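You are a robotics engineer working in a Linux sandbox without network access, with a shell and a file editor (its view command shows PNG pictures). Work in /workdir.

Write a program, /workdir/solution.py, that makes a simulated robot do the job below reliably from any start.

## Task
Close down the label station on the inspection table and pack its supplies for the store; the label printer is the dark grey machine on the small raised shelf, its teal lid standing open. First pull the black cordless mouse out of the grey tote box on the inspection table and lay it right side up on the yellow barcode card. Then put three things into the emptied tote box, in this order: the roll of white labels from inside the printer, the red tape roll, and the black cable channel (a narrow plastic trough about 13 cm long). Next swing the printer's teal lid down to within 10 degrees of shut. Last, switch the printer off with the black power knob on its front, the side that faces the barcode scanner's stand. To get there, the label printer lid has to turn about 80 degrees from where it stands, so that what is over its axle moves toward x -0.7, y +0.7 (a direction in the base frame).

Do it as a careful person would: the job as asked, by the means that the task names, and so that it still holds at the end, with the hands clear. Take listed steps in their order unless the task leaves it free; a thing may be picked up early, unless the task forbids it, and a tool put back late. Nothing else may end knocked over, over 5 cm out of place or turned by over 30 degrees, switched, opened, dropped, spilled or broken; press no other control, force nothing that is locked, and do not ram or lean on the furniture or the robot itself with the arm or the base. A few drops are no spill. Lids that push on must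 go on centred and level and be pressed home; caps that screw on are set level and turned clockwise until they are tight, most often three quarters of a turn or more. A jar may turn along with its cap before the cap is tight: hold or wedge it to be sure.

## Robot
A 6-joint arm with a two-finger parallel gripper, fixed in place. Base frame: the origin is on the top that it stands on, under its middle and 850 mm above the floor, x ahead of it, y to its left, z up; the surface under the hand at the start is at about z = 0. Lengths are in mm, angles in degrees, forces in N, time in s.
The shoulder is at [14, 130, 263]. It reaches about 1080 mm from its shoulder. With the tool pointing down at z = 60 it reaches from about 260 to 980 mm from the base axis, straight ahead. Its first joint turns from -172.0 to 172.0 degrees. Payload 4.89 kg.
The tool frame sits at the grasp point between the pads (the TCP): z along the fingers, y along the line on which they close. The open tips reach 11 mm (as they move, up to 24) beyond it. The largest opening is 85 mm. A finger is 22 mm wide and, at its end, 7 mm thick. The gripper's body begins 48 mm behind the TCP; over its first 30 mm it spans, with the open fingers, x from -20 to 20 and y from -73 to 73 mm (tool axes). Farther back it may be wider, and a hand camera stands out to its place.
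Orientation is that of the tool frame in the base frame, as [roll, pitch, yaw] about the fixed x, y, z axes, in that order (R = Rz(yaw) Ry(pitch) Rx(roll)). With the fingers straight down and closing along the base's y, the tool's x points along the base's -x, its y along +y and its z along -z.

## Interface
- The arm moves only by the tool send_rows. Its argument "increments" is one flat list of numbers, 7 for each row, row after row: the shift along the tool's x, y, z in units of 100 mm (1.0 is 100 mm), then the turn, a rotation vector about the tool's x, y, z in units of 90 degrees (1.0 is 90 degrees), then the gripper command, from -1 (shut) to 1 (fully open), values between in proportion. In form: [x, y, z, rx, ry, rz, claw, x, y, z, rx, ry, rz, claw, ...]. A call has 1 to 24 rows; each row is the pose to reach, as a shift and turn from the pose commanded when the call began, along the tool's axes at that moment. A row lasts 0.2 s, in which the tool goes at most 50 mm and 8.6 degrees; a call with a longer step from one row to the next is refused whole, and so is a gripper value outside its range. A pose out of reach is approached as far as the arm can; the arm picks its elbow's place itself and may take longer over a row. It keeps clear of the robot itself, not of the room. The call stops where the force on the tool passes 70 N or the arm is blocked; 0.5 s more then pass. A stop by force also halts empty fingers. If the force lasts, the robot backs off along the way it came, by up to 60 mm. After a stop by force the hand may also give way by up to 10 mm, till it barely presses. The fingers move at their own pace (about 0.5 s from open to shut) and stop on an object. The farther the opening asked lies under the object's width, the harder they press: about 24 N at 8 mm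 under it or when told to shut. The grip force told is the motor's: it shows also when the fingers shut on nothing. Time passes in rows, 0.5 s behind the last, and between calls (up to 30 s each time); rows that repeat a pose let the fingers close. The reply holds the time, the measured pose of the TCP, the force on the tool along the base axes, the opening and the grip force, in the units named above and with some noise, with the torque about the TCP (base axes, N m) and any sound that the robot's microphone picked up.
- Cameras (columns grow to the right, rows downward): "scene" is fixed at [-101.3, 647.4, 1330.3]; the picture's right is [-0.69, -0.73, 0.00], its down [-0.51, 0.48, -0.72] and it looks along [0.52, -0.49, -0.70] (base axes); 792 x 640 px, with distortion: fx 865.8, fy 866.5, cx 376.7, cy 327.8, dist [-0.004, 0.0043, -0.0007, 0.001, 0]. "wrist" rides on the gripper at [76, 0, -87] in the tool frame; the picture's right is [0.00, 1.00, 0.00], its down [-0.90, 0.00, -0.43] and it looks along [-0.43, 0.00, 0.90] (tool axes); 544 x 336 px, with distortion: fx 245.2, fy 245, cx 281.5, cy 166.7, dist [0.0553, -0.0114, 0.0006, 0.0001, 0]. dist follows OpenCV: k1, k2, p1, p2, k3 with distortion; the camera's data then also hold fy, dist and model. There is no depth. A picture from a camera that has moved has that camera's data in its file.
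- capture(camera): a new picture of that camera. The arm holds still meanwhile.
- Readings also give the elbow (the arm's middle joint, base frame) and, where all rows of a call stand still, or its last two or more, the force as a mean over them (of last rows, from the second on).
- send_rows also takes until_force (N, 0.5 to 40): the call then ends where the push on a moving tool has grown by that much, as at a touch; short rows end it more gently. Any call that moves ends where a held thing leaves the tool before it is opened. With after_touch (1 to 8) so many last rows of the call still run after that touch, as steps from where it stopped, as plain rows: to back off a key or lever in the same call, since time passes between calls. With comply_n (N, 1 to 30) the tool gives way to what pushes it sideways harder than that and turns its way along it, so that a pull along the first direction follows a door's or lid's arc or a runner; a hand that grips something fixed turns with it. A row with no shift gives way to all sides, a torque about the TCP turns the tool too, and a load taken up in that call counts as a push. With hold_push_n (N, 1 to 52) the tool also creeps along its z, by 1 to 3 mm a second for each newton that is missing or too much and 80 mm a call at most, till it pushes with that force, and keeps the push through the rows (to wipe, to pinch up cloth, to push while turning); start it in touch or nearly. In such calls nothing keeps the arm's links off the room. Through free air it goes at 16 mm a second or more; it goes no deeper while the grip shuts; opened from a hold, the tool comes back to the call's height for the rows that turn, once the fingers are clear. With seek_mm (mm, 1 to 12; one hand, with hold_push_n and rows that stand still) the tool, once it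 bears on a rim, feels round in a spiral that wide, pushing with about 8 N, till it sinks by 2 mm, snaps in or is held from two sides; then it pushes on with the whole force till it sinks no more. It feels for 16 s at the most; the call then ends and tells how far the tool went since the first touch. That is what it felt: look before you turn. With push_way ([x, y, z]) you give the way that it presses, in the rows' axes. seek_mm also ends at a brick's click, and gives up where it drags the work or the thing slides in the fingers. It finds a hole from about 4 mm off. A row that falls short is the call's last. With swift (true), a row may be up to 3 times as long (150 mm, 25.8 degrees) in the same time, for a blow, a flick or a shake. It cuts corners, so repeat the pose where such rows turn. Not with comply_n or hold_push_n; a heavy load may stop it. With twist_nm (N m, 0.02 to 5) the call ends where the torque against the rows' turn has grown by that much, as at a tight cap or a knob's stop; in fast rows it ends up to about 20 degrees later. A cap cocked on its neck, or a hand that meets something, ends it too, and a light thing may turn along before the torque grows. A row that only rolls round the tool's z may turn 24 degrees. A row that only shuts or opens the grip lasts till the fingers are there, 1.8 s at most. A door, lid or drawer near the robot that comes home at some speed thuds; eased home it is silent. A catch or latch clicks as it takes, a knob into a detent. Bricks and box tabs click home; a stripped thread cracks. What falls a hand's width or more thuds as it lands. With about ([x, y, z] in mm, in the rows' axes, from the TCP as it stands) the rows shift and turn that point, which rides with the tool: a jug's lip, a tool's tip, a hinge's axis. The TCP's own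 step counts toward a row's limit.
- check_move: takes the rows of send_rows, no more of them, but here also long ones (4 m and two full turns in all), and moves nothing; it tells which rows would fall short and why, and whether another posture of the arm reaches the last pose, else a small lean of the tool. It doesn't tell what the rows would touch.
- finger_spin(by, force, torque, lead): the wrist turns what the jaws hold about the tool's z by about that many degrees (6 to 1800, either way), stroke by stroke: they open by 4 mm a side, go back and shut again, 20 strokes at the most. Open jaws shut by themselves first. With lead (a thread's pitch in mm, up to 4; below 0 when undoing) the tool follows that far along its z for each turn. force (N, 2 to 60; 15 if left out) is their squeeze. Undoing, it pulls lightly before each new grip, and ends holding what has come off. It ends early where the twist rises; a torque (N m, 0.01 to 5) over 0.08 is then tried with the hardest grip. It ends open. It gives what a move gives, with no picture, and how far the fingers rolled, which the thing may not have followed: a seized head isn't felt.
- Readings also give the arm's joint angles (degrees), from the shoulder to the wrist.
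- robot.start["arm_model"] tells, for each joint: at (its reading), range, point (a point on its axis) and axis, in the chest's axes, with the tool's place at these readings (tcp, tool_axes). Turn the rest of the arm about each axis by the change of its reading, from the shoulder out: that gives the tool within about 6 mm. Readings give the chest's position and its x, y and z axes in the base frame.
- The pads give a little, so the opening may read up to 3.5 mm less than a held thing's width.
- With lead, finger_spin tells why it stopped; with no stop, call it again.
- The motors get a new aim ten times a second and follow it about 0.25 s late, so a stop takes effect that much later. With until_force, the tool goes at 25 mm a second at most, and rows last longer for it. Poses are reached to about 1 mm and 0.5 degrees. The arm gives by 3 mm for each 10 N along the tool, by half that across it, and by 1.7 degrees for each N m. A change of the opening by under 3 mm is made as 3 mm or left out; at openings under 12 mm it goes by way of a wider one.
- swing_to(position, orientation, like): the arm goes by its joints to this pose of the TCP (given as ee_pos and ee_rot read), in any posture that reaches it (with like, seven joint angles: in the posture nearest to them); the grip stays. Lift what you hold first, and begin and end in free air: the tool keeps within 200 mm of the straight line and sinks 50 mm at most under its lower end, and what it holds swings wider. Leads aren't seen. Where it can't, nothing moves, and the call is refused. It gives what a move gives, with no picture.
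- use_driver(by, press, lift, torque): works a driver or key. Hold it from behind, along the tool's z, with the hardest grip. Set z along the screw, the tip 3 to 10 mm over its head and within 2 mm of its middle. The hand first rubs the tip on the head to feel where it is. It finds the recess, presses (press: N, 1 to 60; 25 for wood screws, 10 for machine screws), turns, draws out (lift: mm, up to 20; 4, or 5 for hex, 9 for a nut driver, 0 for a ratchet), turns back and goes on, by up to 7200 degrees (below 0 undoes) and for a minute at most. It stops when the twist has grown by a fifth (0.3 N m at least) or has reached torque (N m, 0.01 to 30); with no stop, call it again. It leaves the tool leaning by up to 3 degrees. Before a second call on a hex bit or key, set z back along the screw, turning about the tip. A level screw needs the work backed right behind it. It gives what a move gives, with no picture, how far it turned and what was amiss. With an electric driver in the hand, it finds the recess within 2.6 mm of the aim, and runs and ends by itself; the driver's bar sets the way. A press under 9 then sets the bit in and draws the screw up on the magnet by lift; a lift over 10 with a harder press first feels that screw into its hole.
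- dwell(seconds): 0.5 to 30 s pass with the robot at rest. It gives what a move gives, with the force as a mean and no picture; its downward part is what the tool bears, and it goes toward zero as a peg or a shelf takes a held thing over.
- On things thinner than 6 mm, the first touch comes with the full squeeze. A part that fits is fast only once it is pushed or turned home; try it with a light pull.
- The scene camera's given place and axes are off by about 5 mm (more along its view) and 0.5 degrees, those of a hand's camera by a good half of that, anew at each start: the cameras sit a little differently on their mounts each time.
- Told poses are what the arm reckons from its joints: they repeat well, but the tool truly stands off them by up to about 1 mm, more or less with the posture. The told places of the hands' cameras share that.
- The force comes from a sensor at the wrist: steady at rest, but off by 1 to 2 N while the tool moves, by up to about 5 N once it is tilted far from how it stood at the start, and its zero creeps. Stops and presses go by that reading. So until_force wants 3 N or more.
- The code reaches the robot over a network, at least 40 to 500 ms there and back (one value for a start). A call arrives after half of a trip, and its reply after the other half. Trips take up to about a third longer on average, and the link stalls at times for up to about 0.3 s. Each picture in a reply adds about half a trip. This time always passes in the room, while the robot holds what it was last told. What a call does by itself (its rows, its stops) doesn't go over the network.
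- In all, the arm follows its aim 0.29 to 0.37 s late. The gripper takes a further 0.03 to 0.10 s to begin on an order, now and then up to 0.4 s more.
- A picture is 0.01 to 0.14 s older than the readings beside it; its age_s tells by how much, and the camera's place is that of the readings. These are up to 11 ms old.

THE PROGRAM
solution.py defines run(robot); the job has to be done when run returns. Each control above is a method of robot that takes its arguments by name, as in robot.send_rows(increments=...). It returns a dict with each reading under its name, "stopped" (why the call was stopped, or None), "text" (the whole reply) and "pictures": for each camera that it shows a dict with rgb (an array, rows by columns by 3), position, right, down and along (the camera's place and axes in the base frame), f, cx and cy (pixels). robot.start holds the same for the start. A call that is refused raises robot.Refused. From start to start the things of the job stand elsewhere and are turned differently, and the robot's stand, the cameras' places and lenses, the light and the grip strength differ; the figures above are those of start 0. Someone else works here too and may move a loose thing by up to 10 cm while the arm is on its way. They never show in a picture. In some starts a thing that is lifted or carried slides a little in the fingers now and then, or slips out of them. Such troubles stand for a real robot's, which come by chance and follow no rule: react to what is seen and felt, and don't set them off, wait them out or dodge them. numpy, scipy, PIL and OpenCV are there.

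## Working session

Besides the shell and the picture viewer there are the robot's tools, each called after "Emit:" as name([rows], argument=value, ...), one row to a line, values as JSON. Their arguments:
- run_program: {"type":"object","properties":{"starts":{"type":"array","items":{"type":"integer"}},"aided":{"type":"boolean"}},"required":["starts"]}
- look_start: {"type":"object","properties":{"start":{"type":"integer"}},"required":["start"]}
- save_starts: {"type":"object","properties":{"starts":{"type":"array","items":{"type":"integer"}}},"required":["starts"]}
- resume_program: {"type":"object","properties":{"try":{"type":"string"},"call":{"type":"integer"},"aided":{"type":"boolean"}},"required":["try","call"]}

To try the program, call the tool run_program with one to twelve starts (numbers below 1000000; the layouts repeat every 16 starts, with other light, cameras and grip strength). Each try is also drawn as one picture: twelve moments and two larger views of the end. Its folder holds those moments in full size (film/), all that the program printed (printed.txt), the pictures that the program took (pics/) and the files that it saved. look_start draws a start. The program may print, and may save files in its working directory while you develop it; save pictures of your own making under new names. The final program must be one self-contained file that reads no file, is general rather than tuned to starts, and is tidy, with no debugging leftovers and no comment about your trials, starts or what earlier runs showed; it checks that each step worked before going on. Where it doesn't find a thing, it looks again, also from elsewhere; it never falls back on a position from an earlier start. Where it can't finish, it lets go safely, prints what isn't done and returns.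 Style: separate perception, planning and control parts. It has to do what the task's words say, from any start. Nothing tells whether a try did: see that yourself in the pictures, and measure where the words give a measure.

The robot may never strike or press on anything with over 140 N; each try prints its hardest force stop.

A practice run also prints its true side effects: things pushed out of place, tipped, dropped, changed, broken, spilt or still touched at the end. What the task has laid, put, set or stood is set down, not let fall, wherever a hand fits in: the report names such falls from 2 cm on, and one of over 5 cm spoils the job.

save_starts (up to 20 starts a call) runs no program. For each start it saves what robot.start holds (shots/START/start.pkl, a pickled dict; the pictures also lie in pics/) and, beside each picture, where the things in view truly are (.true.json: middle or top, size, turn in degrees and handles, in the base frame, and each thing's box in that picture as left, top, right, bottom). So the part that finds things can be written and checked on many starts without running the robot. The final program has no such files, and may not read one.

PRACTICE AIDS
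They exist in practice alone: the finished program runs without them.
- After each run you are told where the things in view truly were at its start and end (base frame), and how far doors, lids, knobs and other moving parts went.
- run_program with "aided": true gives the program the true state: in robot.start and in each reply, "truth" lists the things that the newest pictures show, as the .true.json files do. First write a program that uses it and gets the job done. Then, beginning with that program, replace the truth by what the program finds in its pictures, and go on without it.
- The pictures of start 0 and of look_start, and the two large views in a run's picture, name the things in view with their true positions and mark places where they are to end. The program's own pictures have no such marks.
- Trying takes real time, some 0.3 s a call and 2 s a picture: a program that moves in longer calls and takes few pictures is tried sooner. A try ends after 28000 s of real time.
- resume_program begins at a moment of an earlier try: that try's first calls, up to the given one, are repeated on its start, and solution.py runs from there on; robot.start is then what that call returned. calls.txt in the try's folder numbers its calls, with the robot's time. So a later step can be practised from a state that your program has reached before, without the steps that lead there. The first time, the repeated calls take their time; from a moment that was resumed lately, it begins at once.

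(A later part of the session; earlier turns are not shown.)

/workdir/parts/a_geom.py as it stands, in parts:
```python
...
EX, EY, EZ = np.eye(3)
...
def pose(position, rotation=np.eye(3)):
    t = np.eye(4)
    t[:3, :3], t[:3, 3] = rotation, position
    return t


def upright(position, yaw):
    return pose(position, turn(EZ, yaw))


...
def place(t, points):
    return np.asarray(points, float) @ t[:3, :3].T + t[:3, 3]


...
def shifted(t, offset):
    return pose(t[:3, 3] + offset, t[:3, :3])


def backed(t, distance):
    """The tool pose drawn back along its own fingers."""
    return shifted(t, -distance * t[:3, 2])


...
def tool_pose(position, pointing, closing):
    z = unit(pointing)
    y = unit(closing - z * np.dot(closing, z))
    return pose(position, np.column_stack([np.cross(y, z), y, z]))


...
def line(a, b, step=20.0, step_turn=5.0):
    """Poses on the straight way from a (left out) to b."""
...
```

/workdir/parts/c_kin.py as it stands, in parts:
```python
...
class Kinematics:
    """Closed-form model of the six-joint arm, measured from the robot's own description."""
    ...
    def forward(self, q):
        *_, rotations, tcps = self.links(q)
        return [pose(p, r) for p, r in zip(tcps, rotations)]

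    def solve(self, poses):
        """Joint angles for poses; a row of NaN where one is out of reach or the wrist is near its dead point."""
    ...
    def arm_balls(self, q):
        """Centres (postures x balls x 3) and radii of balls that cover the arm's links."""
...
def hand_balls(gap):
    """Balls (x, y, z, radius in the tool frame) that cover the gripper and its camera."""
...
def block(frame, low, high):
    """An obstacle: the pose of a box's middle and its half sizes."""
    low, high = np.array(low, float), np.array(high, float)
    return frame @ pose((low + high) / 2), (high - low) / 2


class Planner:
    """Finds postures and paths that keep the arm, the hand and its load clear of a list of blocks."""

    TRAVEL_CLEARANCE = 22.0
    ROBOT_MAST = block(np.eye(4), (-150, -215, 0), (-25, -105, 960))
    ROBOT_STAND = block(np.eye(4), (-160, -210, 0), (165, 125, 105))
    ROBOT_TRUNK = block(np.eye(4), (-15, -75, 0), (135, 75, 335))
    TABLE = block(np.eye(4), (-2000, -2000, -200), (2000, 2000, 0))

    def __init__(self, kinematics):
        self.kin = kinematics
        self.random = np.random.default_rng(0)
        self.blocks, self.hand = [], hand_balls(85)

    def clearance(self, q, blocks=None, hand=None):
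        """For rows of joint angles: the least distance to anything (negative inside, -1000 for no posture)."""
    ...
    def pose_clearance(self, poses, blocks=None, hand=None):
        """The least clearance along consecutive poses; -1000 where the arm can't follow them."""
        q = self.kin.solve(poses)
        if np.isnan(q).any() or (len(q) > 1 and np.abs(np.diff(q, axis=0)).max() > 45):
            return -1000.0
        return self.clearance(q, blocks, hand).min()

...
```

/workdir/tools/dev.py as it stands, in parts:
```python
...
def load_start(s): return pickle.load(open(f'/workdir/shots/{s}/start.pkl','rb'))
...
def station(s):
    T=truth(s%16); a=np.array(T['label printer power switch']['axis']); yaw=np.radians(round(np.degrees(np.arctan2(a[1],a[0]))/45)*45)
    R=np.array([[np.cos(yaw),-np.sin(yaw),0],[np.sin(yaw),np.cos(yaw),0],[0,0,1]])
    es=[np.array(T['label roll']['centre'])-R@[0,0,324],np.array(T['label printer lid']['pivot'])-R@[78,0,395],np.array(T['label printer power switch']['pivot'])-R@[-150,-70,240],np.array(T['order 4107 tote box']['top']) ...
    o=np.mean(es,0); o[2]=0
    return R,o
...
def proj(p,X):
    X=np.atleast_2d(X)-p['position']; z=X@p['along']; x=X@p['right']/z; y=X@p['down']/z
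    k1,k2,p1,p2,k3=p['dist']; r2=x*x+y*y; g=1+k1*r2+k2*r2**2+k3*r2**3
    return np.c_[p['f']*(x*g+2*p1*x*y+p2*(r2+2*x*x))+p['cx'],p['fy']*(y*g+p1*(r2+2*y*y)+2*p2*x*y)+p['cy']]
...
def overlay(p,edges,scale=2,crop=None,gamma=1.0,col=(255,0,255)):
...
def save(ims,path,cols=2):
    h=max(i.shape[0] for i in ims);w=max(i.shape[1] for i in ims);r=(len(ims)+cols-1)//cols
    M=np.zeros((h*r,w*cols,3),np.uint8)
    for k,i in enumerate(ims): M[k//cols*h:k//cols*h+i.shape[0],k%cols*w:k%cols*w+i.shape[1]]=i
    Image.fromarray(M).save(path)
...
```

View /workdir/view/a.png

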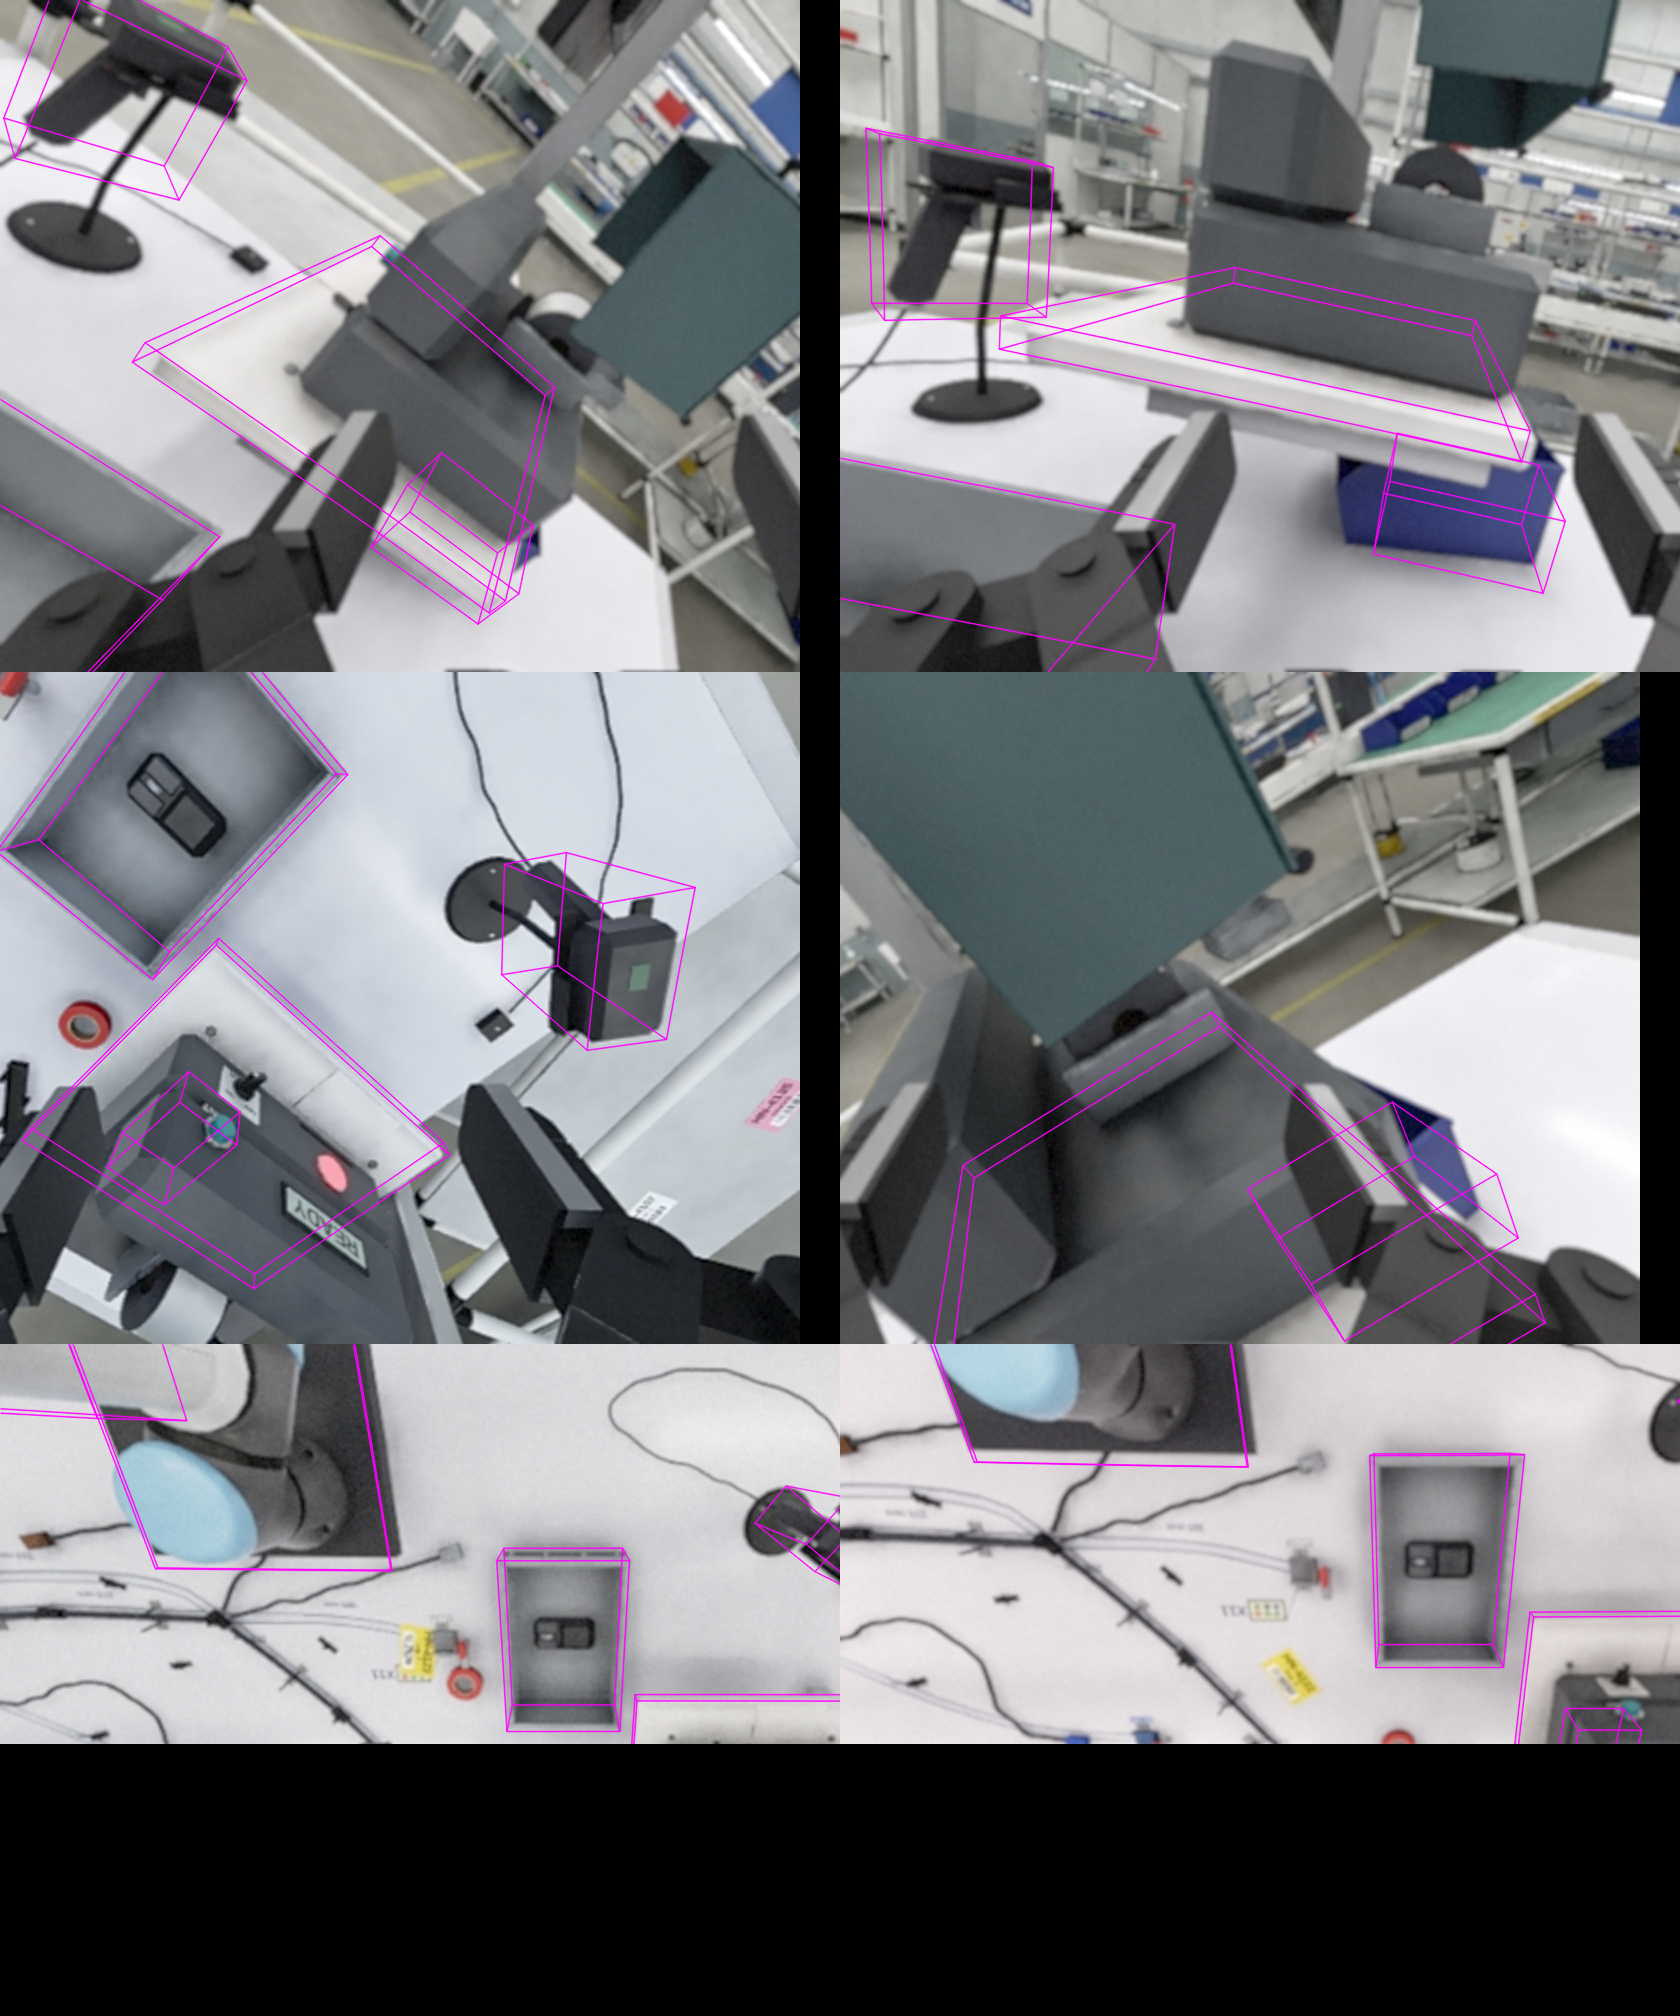

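```bash
cd /workdir; sed -i 's/ROBOT_STAND = block(np.eye(4), (-160, -210, 0), (165, 125, 105))/ROBOT_STAND = block(np.eye(4), (-160, -212, 0), (155, 137, 105))/' parts/c_kin.py
cat >> parts/exlib2.py <<'E'
def lidframe(S,ang):
    # x: along the lid from the hinge, z: outward
    a=np.radians(ang);x=np.array([-np.cos(a),0,np.sin(a)]);z=np.array([np.sin(a),0,np.cos(a)])
    return S@pose((78,0,395),np.c_[x,np.cross(z,x),z])
def lidblocks(S,ang,handle=True):
    L=lidframe(S,ang)
    b=[block(L,(-6,-141,-5),(154,141,3)),block(L,(147,-141,-107),(154,141,3)),block(L,(-3,-141,-107),(154,-133,3)),block(L,(-3,133,-107),(154,141,3))]
    return b+[block(L,(150,-54,-29),(199,54,-14))]*handle
def room1(S):
    return [Planner.TABLE,block(S,(-205,47,502),(-181,600,818)),block(S,(-185,120,540),(-145,460,770)),block(S,(-153,162,0),(-107,208,1300)),block(S,(-153,-1500,897),(-107,208,1300)),
      block(S,(-227,-177,179),(84,167,201)),block(S,(-145,-160,155),(65,167,180)),block(S,(-151,-138,200),(79,138,291)),block(S,(-151,-138,290),(-77,138,372)),block(S,(-141,-128,290),(-87,128,383)),
      block(S,(-165,-106,299),(-150,-74,331)),block(S,(-30,-30,0),(195,150,130)),
      block(S@upright((-452,50,0),-125),(-70,-42,105),(64,42,278)),block(S,(-485,10,0),(-375,120,20))]
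def toteblocks(T):
    return [block(T,(-150,-100,0),(150,-86,99)),block(T,(-150,86,0),(150,100,99)),block(T,(-150,-100,0),(-136,100,99)),block(T,(136,-100,0),(150,100,99))]
E
cat > /tmp/t.py <<'E'
import sys; sys.path.insert(0,'/workdir/tools')
import dev
exec(''.join(open('/workdir/parts/'+f).read() for f in('a_geom.py','c_kin.py','exlib2.py')))
np.set_printoptions(precision=0,suppress=True,linewidth=200)
for s in (0,1,2,4,5,7,9):
    st=dev.load_start(s);R,o=dev.station(s);S=pose(o,R);K=Kinematics(st);P=Planner(K)
    base=room1(S)+toteblocks(S@pose((-260,-285,0)))
    P.blocks=base+lidblocks(S,85)
    print('start',s)
    for th in(20,25,30,35,40):
        z=np.array([np.sin(np.radians(th)),0,-np.cos(np.radians(th))]);out=[]
        for sg in(1,-1):
            G=S@tool_pose((-4,0,350),z,sg*EY)
            out+=[K.solve(G)[0],round(P.pose_clearance([G])),round(P.pose_clearance(line(G,backed(G,60)))),round(P.pose_clearance(line(G,shifted(G,60*EZ))))]
        print(' roll',th,*out)
    P.blocks=base+lidblocks(S,0)
    for sg in(1,-1):
      for tau in(0,10,20,30,40):
        Ts=[]
        for k in np.linspace(45,-48,13):
            b=np.array([0,-np.sin(np.radians(k)),np.cos(np.radians(k))]);z=np.cos(np.radians(tau))*EX-np.sin(np.radians(tau))*b
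            Ts.append(S@tool_pose((-178,-70,240),z,sg*np.cross(b,EX)))
        q=K.solve(Ts);print(' knob',sg,tau,q[0],q[-1],P.clearance(q,hand=hand_balls(25)[np.abs(hand_balls(25)[:,2])>20])[::2])
E
python3 /tmp/t.py
```

```text
start 0
 roll 20 [ -2.  43.  51. 109. 103.  41.] -16 -17 -32 [  -2.   43.   51.  109.  103. -139.] -16 -16 -32
 roll 25 [ -1.  41.  56. 115. 107.  41.] -3 -16 -23 [  -1.   41.   56.  115.  107. -139.] -3 -16 -23
 roll 30 [ -1.  40.  60. 122. 111.  40.] -12 -5 -17 [  -1.   40.   60.  122.  111. -140.] 6 -17 -23
 roll 35 [  0.  39.  63. 129. 114.  40.] -23 -6 -15 [   0.   39.   63.  129.  114. -140.] 8 -18 -25
 roll 40 [  1.  39.  67. 136. 118.  39.] -33 -17 -14 [   1.   39.   67.  136.  118. -141.] 2 -16 -26
 knob 1 0 [ 17.  59.  92. 241. 152.  45.] [ 17.  59.  92. 241. 152. -48.] [ -0.  -0.  -0.  -0.  -0.  -7. -14.]
 knob 1 10 [ 15.  52. 102. 232. 142.  55.] [ 18.  55.  93. 219. 159. -31.] [  8.  15.  12.   1. -11. -21. -27.]
 knob 1 20 [ 12.  46. 109. 226. 131.  59.] [nan nan nan nan nan nan] [   12.    19.    26.    26.    10.    -4. -1000.]
 knob 1 30 [  8.  40. 115. 221. 119.  61.] [ 18.  41.  94. 147. 160.  26.] [14. 22. 29. 32. 28. 16. -0.]
 knob 1 40 [  4.  35. 118. 215. 107.  61.] [ 17.  40.  87. 118. 154.  44.] [16. 24. 30. 30. 30. 23. 15.]
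 knob -1 0 [  17.   59.   92.  241.  152. -135.] [ 17.  59.  92. 241. 152. 132.] [   -0.    -0.    -0. -1000.    -0.    -0.    -0.]
 knob -1 10 [  15.   52.  102.  232.  142. -125.] [ 18.  55.  93. 219. 159. 149.] [    8.    15.    12.     1. -1000.   -21.   -27.]
 knob -1 20 [  12.   46.  109.  226.  131. -121.] [nan nan nan nan nan nan] [   12.    19.    26.    26.    10.    -4. -1000.]
 knob -1 30 [   8.   40.  115.  221.  119. -119.] [  18.   41.   94.  147.  160. -154.] [14. 22. 29. 32. 28. 16. -0.]
 knob -1 40 [   4.   35.  118.  215.  107. -119.] [  17.   40.   87.  118.  154. -136.] [16. 24. 25. 26. 26. 23. 15.]
start 1
 roll 20 [ 46.  35.  64. 113. 104.  44.] -16 -17 -32 [  46.   35.   64.  113.  104. -136.] -16 -16 -32
 roll 25 [ 47.  34.  67. 119. 108.  44.] -10 -16 -23 [  47.   34.   67.  119.  108. -136.] -10 -16 -23
 roll 30 [ 48.  33.  71. 125. 112.  44.] -12 -5 -17 [  48.   33.   71.  125.  112. -136.] -3 -17 -23
 roll 35 [ 49.  33.  74. 131. 116.  43.] -23 -6 -15 [  49.   33.   74.  131.  116. -137.] 7 -18 -25
 roll 40 [ 50.  33.  76. 138. 120.  42.] -33 -22 -14 [  50.   33.   76.  138.  120. -138.] 2 -16 -26
 knob 1 0 [ 68.  58.  96. 243. 158.  45.] [ 68.  58.  96. 243. 158. -48.] [ -0.  -0.  -0.  -0.  -5. -21. -25.]
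 knob 1 10 [ 66.  51. 106. 234. 148.  57.] [nan nan nan nan nan nan] [    8.    13.    12.     1.   -11.   -21. -1000.]
 knob 1 20 [ 63.  44. 114. 227. 137.  62.] [nan nan nan nan nan nan] [   12.    19.    26.    27.    13.    -2. -1000.]
 knob 1 30 [ 60.  38. 120. 222. 125.  64.] [ 68.  37.  98. 132. 160.  41.] [14. 22. 29. 32. 28. 20.  6.]
 knob 1 40 [ 55.  33. 124. 217. 112.  64.] [ 67.  36.  90. 109. 153.  54.] [16. 24. 30. 30. 30. 23. 15.]
 knob -1 0 [  68.   58.   96.  243.  158. -135.] [ 68.  58.  96. 243. 158. 132.] [   -0.    -0.    -0. -1000.    -0.    -6.    -8.]
 knob -1 10 [  66.   51.  106.  234.  148. -123.] [nan nan nan nan nan nan] [    8.    13.    12.     1. -1000. -1000. -1000.]
 knob -1 20 [  63.   44.  114.  227.  137. -118.] [nan nan nan nan nan nan] [   12.    19.    26.    27.    13.    -2. -1000.]
 knob -1 30 [  60.   38.  120.  222.  125. -116.] [  68.   37.   98.  132.  160. -139.] [14. 22. 29. 32. 28. 20.  6.]
 knob -1 40 [  55.   33.  124.  217.  112. -116.] [  67.   36.   90.  109.  153. -126.] [16. 24. 25. 26. 26. 23. 15.]
start 2
 roll 20 [-48.  29.  73. 118. 103.  40.] -16 -17 -32 [ -48.   29.   73.  118.  103. -140.] -16 -16 -32
 roll 25 [-47.  28.  77. 124. 107.  40.] -2 -16 -23 [ -47.   28.   77.  124.  107. -140.] -2 -16 -23
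 roll 30 [-46.  28.  80. 130. 110.  40.] -12 -5 -17 [ -46.   28.   80.  130.  110. -140.] 8 -17 -23
 roll 35 [-45.  27.  83. 137. 114.  39.] -23 -6 -15 [ -45.   27.   83.  137.  114. -141.] 8 -18 -25
 roll 40 [-44.  27.  86. 144. 118.  38.] -33 -17 -14 [ -44.   27.   86.  144.  118. -142.] 2 -16 -26
 knob 1 0 [-26.  54. 106. 251. 154.  45.] [-26.  54. 106. 251. 154. -48.] [ -0.  -0.  -0.  -0.  -1. -17. -23.]
 knob 1 10 [-28.  48. 116. 242. 144.  55.] [-25.  50. 108. 227. 161. -28.] [  8.  15.  12.   1. -11. -21. -27.]
 knob 1 20 [-32.  41. 123. 235. 132.  60.] [nan nan nan nan nan nan] [   12.    19.    26.    27.    12.    -2. -1000.]
 knob 1 30 [-36.  35. 129. 230. 120.  62.] [-25.  33. 109. 147. 160.  32.] [14. 22. 29. 32. 28. 20.  5.]
 knob 1 40 [-41.  29. 132. 223. 106.  61.] [-26.  31. 102. 121. 154.  48.] [16. 24. 30. 30. 30. 23. 15.]
 knob -1 0 [ -26.   54.  106.  251.  154. -135.] [-26.  54. 106. 251. 154. 132.] [   -0.    -0.    -0. -1000.    -0.    -5.    -9.]
 knob -1 10 [ -28.   48.  116.  242.  144. -125.] [-25.  50. 108. 227. 161. 152.] [    8.    15.    12.     1. -1000.   -21.   -27.]
 knob -1 20 [ -32.   41.  123.  235.  132. -120.] [nan nan nan nan nan nan] [   12.    19.    26.    27.    12.    -2. -1000.]
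 knob -1 30 [ -36.   35.  129.  230.  120. -118.] [ -25.   33.  109.  147.  160. -148.] [14. 22. 29. 32. 28. 20.  5.]
 knob -1 40 [ -41.   29.  132.  223.  106. -119.] [ -26.   31.  102.  121.  154. -132.] [16. 24. 25. 26. 26. 23. 15.]
start 4
 roll 20 [ -8.  31.  71. 118. 102.  35.] -16 -17 -32 [  -8.   31.   71.  118.  102. -145.] -16 -16 -32
 roll 25 [ -8.  30.  75. 125. 105.  35.] -2 -16 -23 [  -8.   30.   75.  125.  105. -145.] -2 -16 -23
 roll 30 [ -7.  29.  78. 132. 108.  35.] -12 -5 -17 [  -7.   29.   78.  132.  108. -145.] 14 -17 -23
 roll 35 [ -6.  29.  82. 139. 111.  34.] -23 -6 -15 [  -6.   29.   82.  139.  111. -146.] 8 -18 -25
 roll 40 [ -5.  29.  84. 146. 115.  33.] -33 -17 -14 [  -5.   29.   84.  146.  115. -147.] 2 -16 -26
 knob 1 0 [ 11.  54. 109. 253. 146.  45.] [ 11.  54. 109. 253. 146. -48.] [ -0.  -0.  -0.  -0.  -0.  -1. -10.]
 knob 1 10 [  8.  47. 118. 245. 135.  53.] [ 12.  50. 110. 234. 154. -35.] [  8.  15.  12.   1. -11. -21. -27.]
 knob 1 20 [  4.  41. 125. 239. 124.  56.] [ 13.  43. 111. 205. 159. -12.] [ 12.  19.  26.  22.   6.  -8. -21.]
 knob 1 30 [ -0.  35. 130. 232. 111.  57.] [ 13.  36. 111. 169. 159.  13.] [ 14.  22.  29.  32.  25.   4. -14.]
 knob 1 40 [ -5.  29. 133. 225.  98.  57.] [ 12.  31. 106. 138. 155.  33.] [16. 24. 30. 30. 30. 23. 15.]
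 knob -1 0 [  11.   54.  109.  253.  146. -135.] [ 11.  54. 109. 253. 146. 132.] [   -0.    -0.    -0. -1000.    -0.    -0.    -0.]
 knob -1 10 [   8.   47.  118.  245.  135. -127.] [ 12.  50. 110. 234. 154. 145.] [    8.    15.    12.     1. -1000.   -21.   -27.]
 knob -1 20 [   4.   41.  125.  239.  124. -124.] [ 13.  43. 111. 205. 159. 168.] [   12.    19.    26.    22.     6. -1000.   -21.]
 knob -1 30 [  -0.   35.  130.  232.  111. -123.] [  13.   36.  111.  169.  159. -167.] [ 14.  22.  29.  32.  25.   4. -14.]
 knob -1 40 [  -5.   29.  133.  225.   98. -123.] [  12.   31.  106.  138.  155. -147.] [16. 24. 25. 26. 26. 23. 15.]
start 5
 roll 20 [ -3.  32.  69. 116. 103.  40.] -16 -17 -32 [  -3.   32.   69.  116.  103. -140.] -16 -16 -32
 roll 25 [ -2.  31.  73. 122. 107.  41.] -3 -16 -23 [  -2.   31.   73.  122.  107. -139.] -3 -16 -23
 roll 30 [ -1.  30.  76. 129. 110.  40.] -12 -5 -17 [  -1.   30.   76.  129.  110. -140.] 6 -17 -23
 roll 35 [  0.  30.  79. 135. 114.  40.] -23 -6 -15 [   0.   30.   79.  135.  114. -140.] 8 -18 -25
 roll 40 [  2.  30.  82. 142. 118.  39.] -33 -17 -14 [   2.   30.   82.  142.  118. -141.] 2 -16 -26
 knob 1 0 [ 19.  55. 103. 248. 154.  45.] [ 19.  55. 103. 248. 154. -48.] [ -0.  -0.  -0.  -0.  -0. -16. -22.]
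 knob 1 10 [ 17.  49. 113. 239. 144.  55.] [ 20.  51. 105. 224. 161. -28.] [  8.  15.  12.   1. -11. -21. -27.]
 knob 1 20 [ 14.  42. 120. 233. 133.  60.] [nan nan nan nan nan nan] [   12.    19.    26.    27.    12.    -2. -1000.]
 knob 1 30 [ 10.  36. 125. 227. 120.  62.] [ 20.  35. 106. 146. 160.  32.] [14. 22. 29. 32. 28. 20.  5.]
 knob 1 40 [  5.  30. 129. 221. 107.  62.] [ 19.  33.  98. 119. 154.  48.] [16. 24. 30. 30. 30. 23. 15.]
 knob -1 0 [  19.   55.  103.  248.  154. -135.] [ 19.  55. 103. 248. 154. 132.] [   -0.    -0.    -0. -1000.    -0.    -4.    -6.]
 knob -1 10 [  17.   49.  113.  239.  144. -125.] [ 20.  51. 105. 224. 161. 152.] [    8.    15.    12.     1. -1000.   -21.   -27.]
 knob -1 20 [  14.   42.  120.  233.  133. -120.] [nan nan nan nan nan nan] [   12.    19.    26.    27.    12.    -2. -1000.]
 knob -1 30 [  10.   36.  125.  227.  120. -118.] [  20.   35.  106.  146.  160. -148.] [14. 22. 29. 32. 28. 20.  5.]
 knob -1 40 [   5.   30.  129.  221.  107. -118.] [  19.   33.   98.  119.  154. -132.] [16. 24. 25. 26. 26. 23. 15.]
start 7
 roll 20 [ 48.  42.  52. 107. 105.  47.] -16 -17 -32 [  48.   42.   52.  107.  105. -133.] -16 -16 -32
 roll 25 [ 49.  41.  56. 114. 109.  47.] -15 -16 -23 [  49.   41.   56.  114.  109. -133.] -15 -16 -23
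 roll 30 [ 50.  40.  60. 120. 113.  46.] -12 -5 -17 [  50.   40.   60.  120.  113. -134.] -9 -17 -23
 roll 35 [ 52.  39.  63. 126. 117.  46.] -23 -6 -15 [  52.   39.   63.  126.  117. -134.] 0 -18 -25
 roll 40 [ 53.  39.  66. 132. 121.  45.] -33 -22 -14 [  53.   39.   66.  132.  121. -135.] 2 -16 -26
 knob 1 0 [ 69.  61.  86. 237. 159.  45.] [ 69.  61.  86. 237. 159. -48.] [ -0.  -0.  -0.  -0.  -6. -22. -25.]
 knob 1 10 [ 68.  53.  98. 227. 150.  58.] [nan nan nan nan nan nan] [    8.    10.    12.     1.   -11. -1000. -1000.]
 knob 1 20 [ 66.  47. 106. 221. 139.  64.] [nan nan nan nan nan nan] [   12.    19.    26.    27.    13.    -2. -1000.]
 knob 1 30 [ 63.  41. 112. 216. 127.  66.] [ 70.  41.  88. 122. 160.  46.] [14. 22. 29. 32. 28. 20.  6.]
 knob 1 40 [ 59.  36. 116. 211. 115.  66.] [ 68.  41.  80. 100. 153.  58.] [16. 24. 30. 30. 30. 23. 15.]
 knob -1 0 [  69.   61.   86.  237.  159. -135.] [ 69.  61.  86. 237. 159. 132.] [   -0.    -0.    -0. -1000.    -0.    -5.    -6.]
 knob -1 10 [  68.   53.   98.  227.  150. -122.] [nan nan nan nan nan nan] [    8.    10.    12.     1.   -11. -1000. -1000.]
 knob -1 20 [  66.   47.  106.  221.  139. -116.] [nan nan nan nan nan nan] [   12.    19.    26.    27.    13.    -2. -1000.]
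 knob -1 30 [  63.   41.  112.  216.  127. -114.] [  70.   41.   88.  122.  160. -134.] [14. 22. 29. 32. 28. 20.  6.]
 knob -1 40 [  59.   36.  116.  211.  115. -114.] [  68.   41.   80.  100.  153. -122.] [16. 24. 25. 26. 26. 23. 15.]
start 9
 roll 20 [-51.  33.  66. 116. 102.  37.] -16 -17 -32 [ -51.   33.   66.  116.  102. -143.] -16 -16 -32
 roll 25 [-50.  32.  70. 122. 106.  37.] -2 -16 -23 [ -50.   32.   70.  122.  106. -143.] -2 -16 -23
 roll 30 [-49.  32.  74. 129. 109.  37.] -12 -5 -17 [ -49.   32.   74.  129.  109. -143.] 14 -17 -23
 roll 35 [-48.  31.  77. 136. 113.  36.] -23 -6 -15 [ -48.   31.   77.  136.  113. -144.] 8 -18 -25
 roll 40 [-47.  31.  80. 143. 116.  35.] -33 -22 -14 [ -47.   31.   80.  143.  116. -145.] 2 -16 -26
 knob 1 0 [-32.  55. 104. 249. 148.  45.] [-32.  55. 104. 249. 148. -48.] [ -0.  -0.  -0.  -0.  -0.  -5. -13.]
 knob 1 10 [-34.  49. 113. 241. 139.  53.] [-30.  51. 105. 229. 156. -33.] [  8.  15.  12.   1. -11. -21. -27.]
 knob 1 20 [-37.  42. 120. 235. 127.  58.] [-29.  44. 107. 198. 161.  -8.] [ 12.  19.  26.  24.   8.  -6. -21.]
 knob 1 30 [-41.  36. 125. 229. 115.  59.] [-30.  37. 106. 160. 159.  19.] [14. 22. 29. 32. 28. 10. -8.]
 knob 1 40 [-46.  31. 129. 222. 102.  59.] [-30.  33. 100. 130. 154.  38.] [16. 24. 30. 30. 30. 23. 15.]
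 knob -1 0 [ -32.   55.  104.  249.  148. -135.] [-32.  55. 104. 249. 148. 132.] [   -0.    -0.    -0. -1000.    -0.    -0.    -0.]
 knob -1 10 [ -34.   49.  113.  241.  139. -127.] [-30.  51. 105. 229. 156. 147.] [    8.    15.    12.     1. -1000.   -21.   -27.]
 knob -1 20 [ -37.   42.  120.  235.  127. -122.] [nan nan nan nan nan nan] [   12.    19.    26.    24.     8. -1000. -1000.]
 knob -1 30 [ -41.   36.  125.  229.  115. -121.] [ -30.   37.  106.  160.  159. -161.] [14. 22. 29. 32. 28. 10. -8.]
 knob -1 40 [ -46.   31.  129.  222.  102. -121.] [ -30.   33.  100.  130.  154. -142.] [16. 24. 25. 26. 26. 23. 15.]
```

```bash
cd /workdir; cat > /tmp/t.py <<'E'
import sys; sys.path.insert(0,'/workdir/tools')
import dev
exec(''.join(open('/workdir/parts/'+f).read() for f in('a_geom.py','c_kin.py','exlib2.py')))
ims=[]
for s,sc,crop,off in((2,3,(260,10,560,310),(0,7)),(11,3,(300,0,560,300),(0,4)),(9,3,(340,0,560,220),(0,4)),(14,3,(290,50,590,370),(0,0))):
    st=dev.load_start(s);K=Kinematics(st);p=dict(st['pictures']['scene']);q=np.delete(st['joint angles'],2)
    R,o=dev.station(s);L=place(pose(o,R),[-156,50,255]);uv=dev.proj(p,L)[0]
    im=p['rgb'].astype(int);m=(im[...,0]>235)&(im[...,0]-im[...,1]>40);yy,xx=np.nonzero(m);k=np.hypot(xx-uv[0],yy-uv[1])<28
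    off=np.array([xx[k].mean(),yy[k].mean()])-uv;print(off);p['cx']+=off[0];p['cy']+=off[1]
    c,r=K.arm_balls(q);h=hand_balls(85);c=np.r_[c[0],place(K.forward(q)[0],h[:,:3])];r=np.r_[r,h[:,3]]
    im=dev.overlay(p,[],sc,None,.6)
    for ci,ri in zip(c,r):
        z=(ci-p['position'])@p['along'];u=(dev.proj(p,ci)[0]+.5)*sc
        cv2.circle(im,(int(u[0]),int(u[1])),int(ri*p['f']/z*sc),(255,0,255),1,cv2.LINE_AA)
    ims.append(im[crop[1]*sc:crop[3]*sc,crop[0]*sc:crop[2]*sc])
dev.save(ims,'view/a.png',2)
E
python3 /tmp/t.py
```

```text
[-0.0570142 10.1346012]
[-1.63796495  0.27704692]
[nan nan]/tmp/t.py:9: RuntimeWarning: Mean of empty slice.
  off=np.array([xx[k].mean(),yy[k].mean()])-uv;print(off);p['cx']+=off[0];p['cy']+=off[1]
numpy/_core/_methods.py:144: RuntimeWarning: invalid value encountered in scalar divide
  ret = ret.dtype.type(ret / rcount)
Traceback (most recent call last):
  File "/tmp/t.py", line 14, in <module>
    cv2.circle(im,(int(u[0]),int(u[1])),int(ri*p['f']/z*sc),(255,0,255),1,cv2.LINE_AA)
                   ~~~^^^^^^
ValueError: cannot convert float NaN to integer
```

View /workdir/view/a.png

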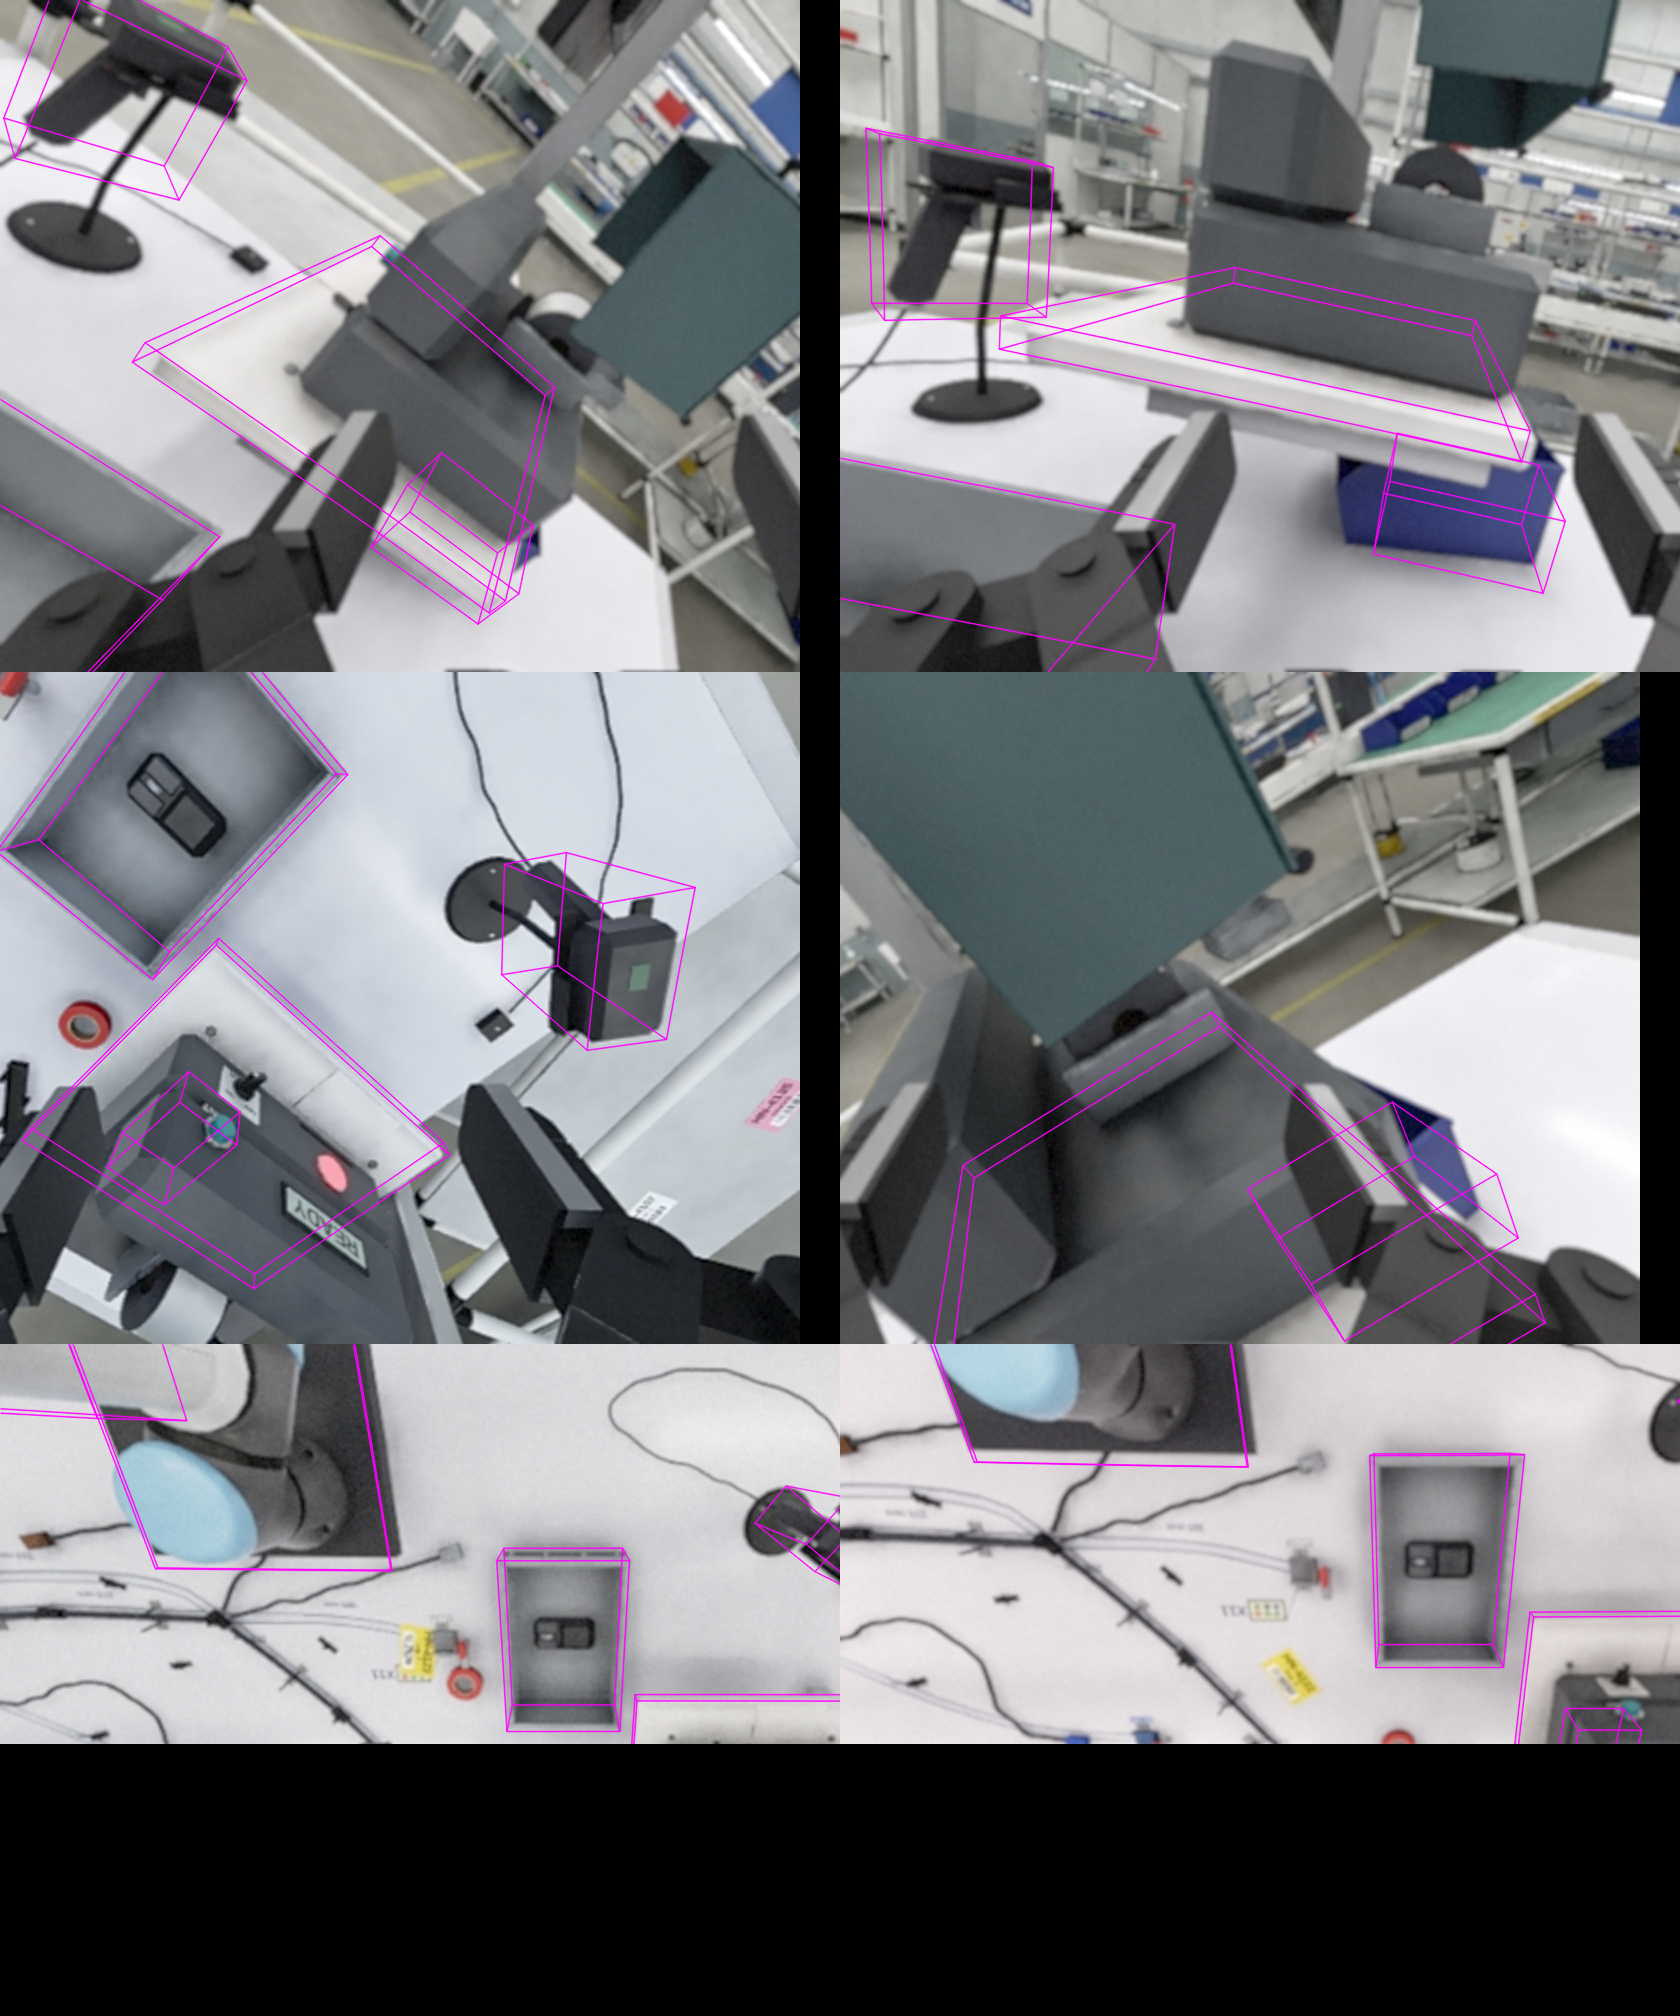

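```bash
cd /workdir; sed -i 's/>235)/>200)/' /tmp/t.py; python3 /tmp/t.py
```

```text
[-0.04846974 10.1664939 ]
[-1.63227306e+00  6.70117871e-05]
[0.30526646 7.19927572]
[-0.36057062 -2.01804965]
```

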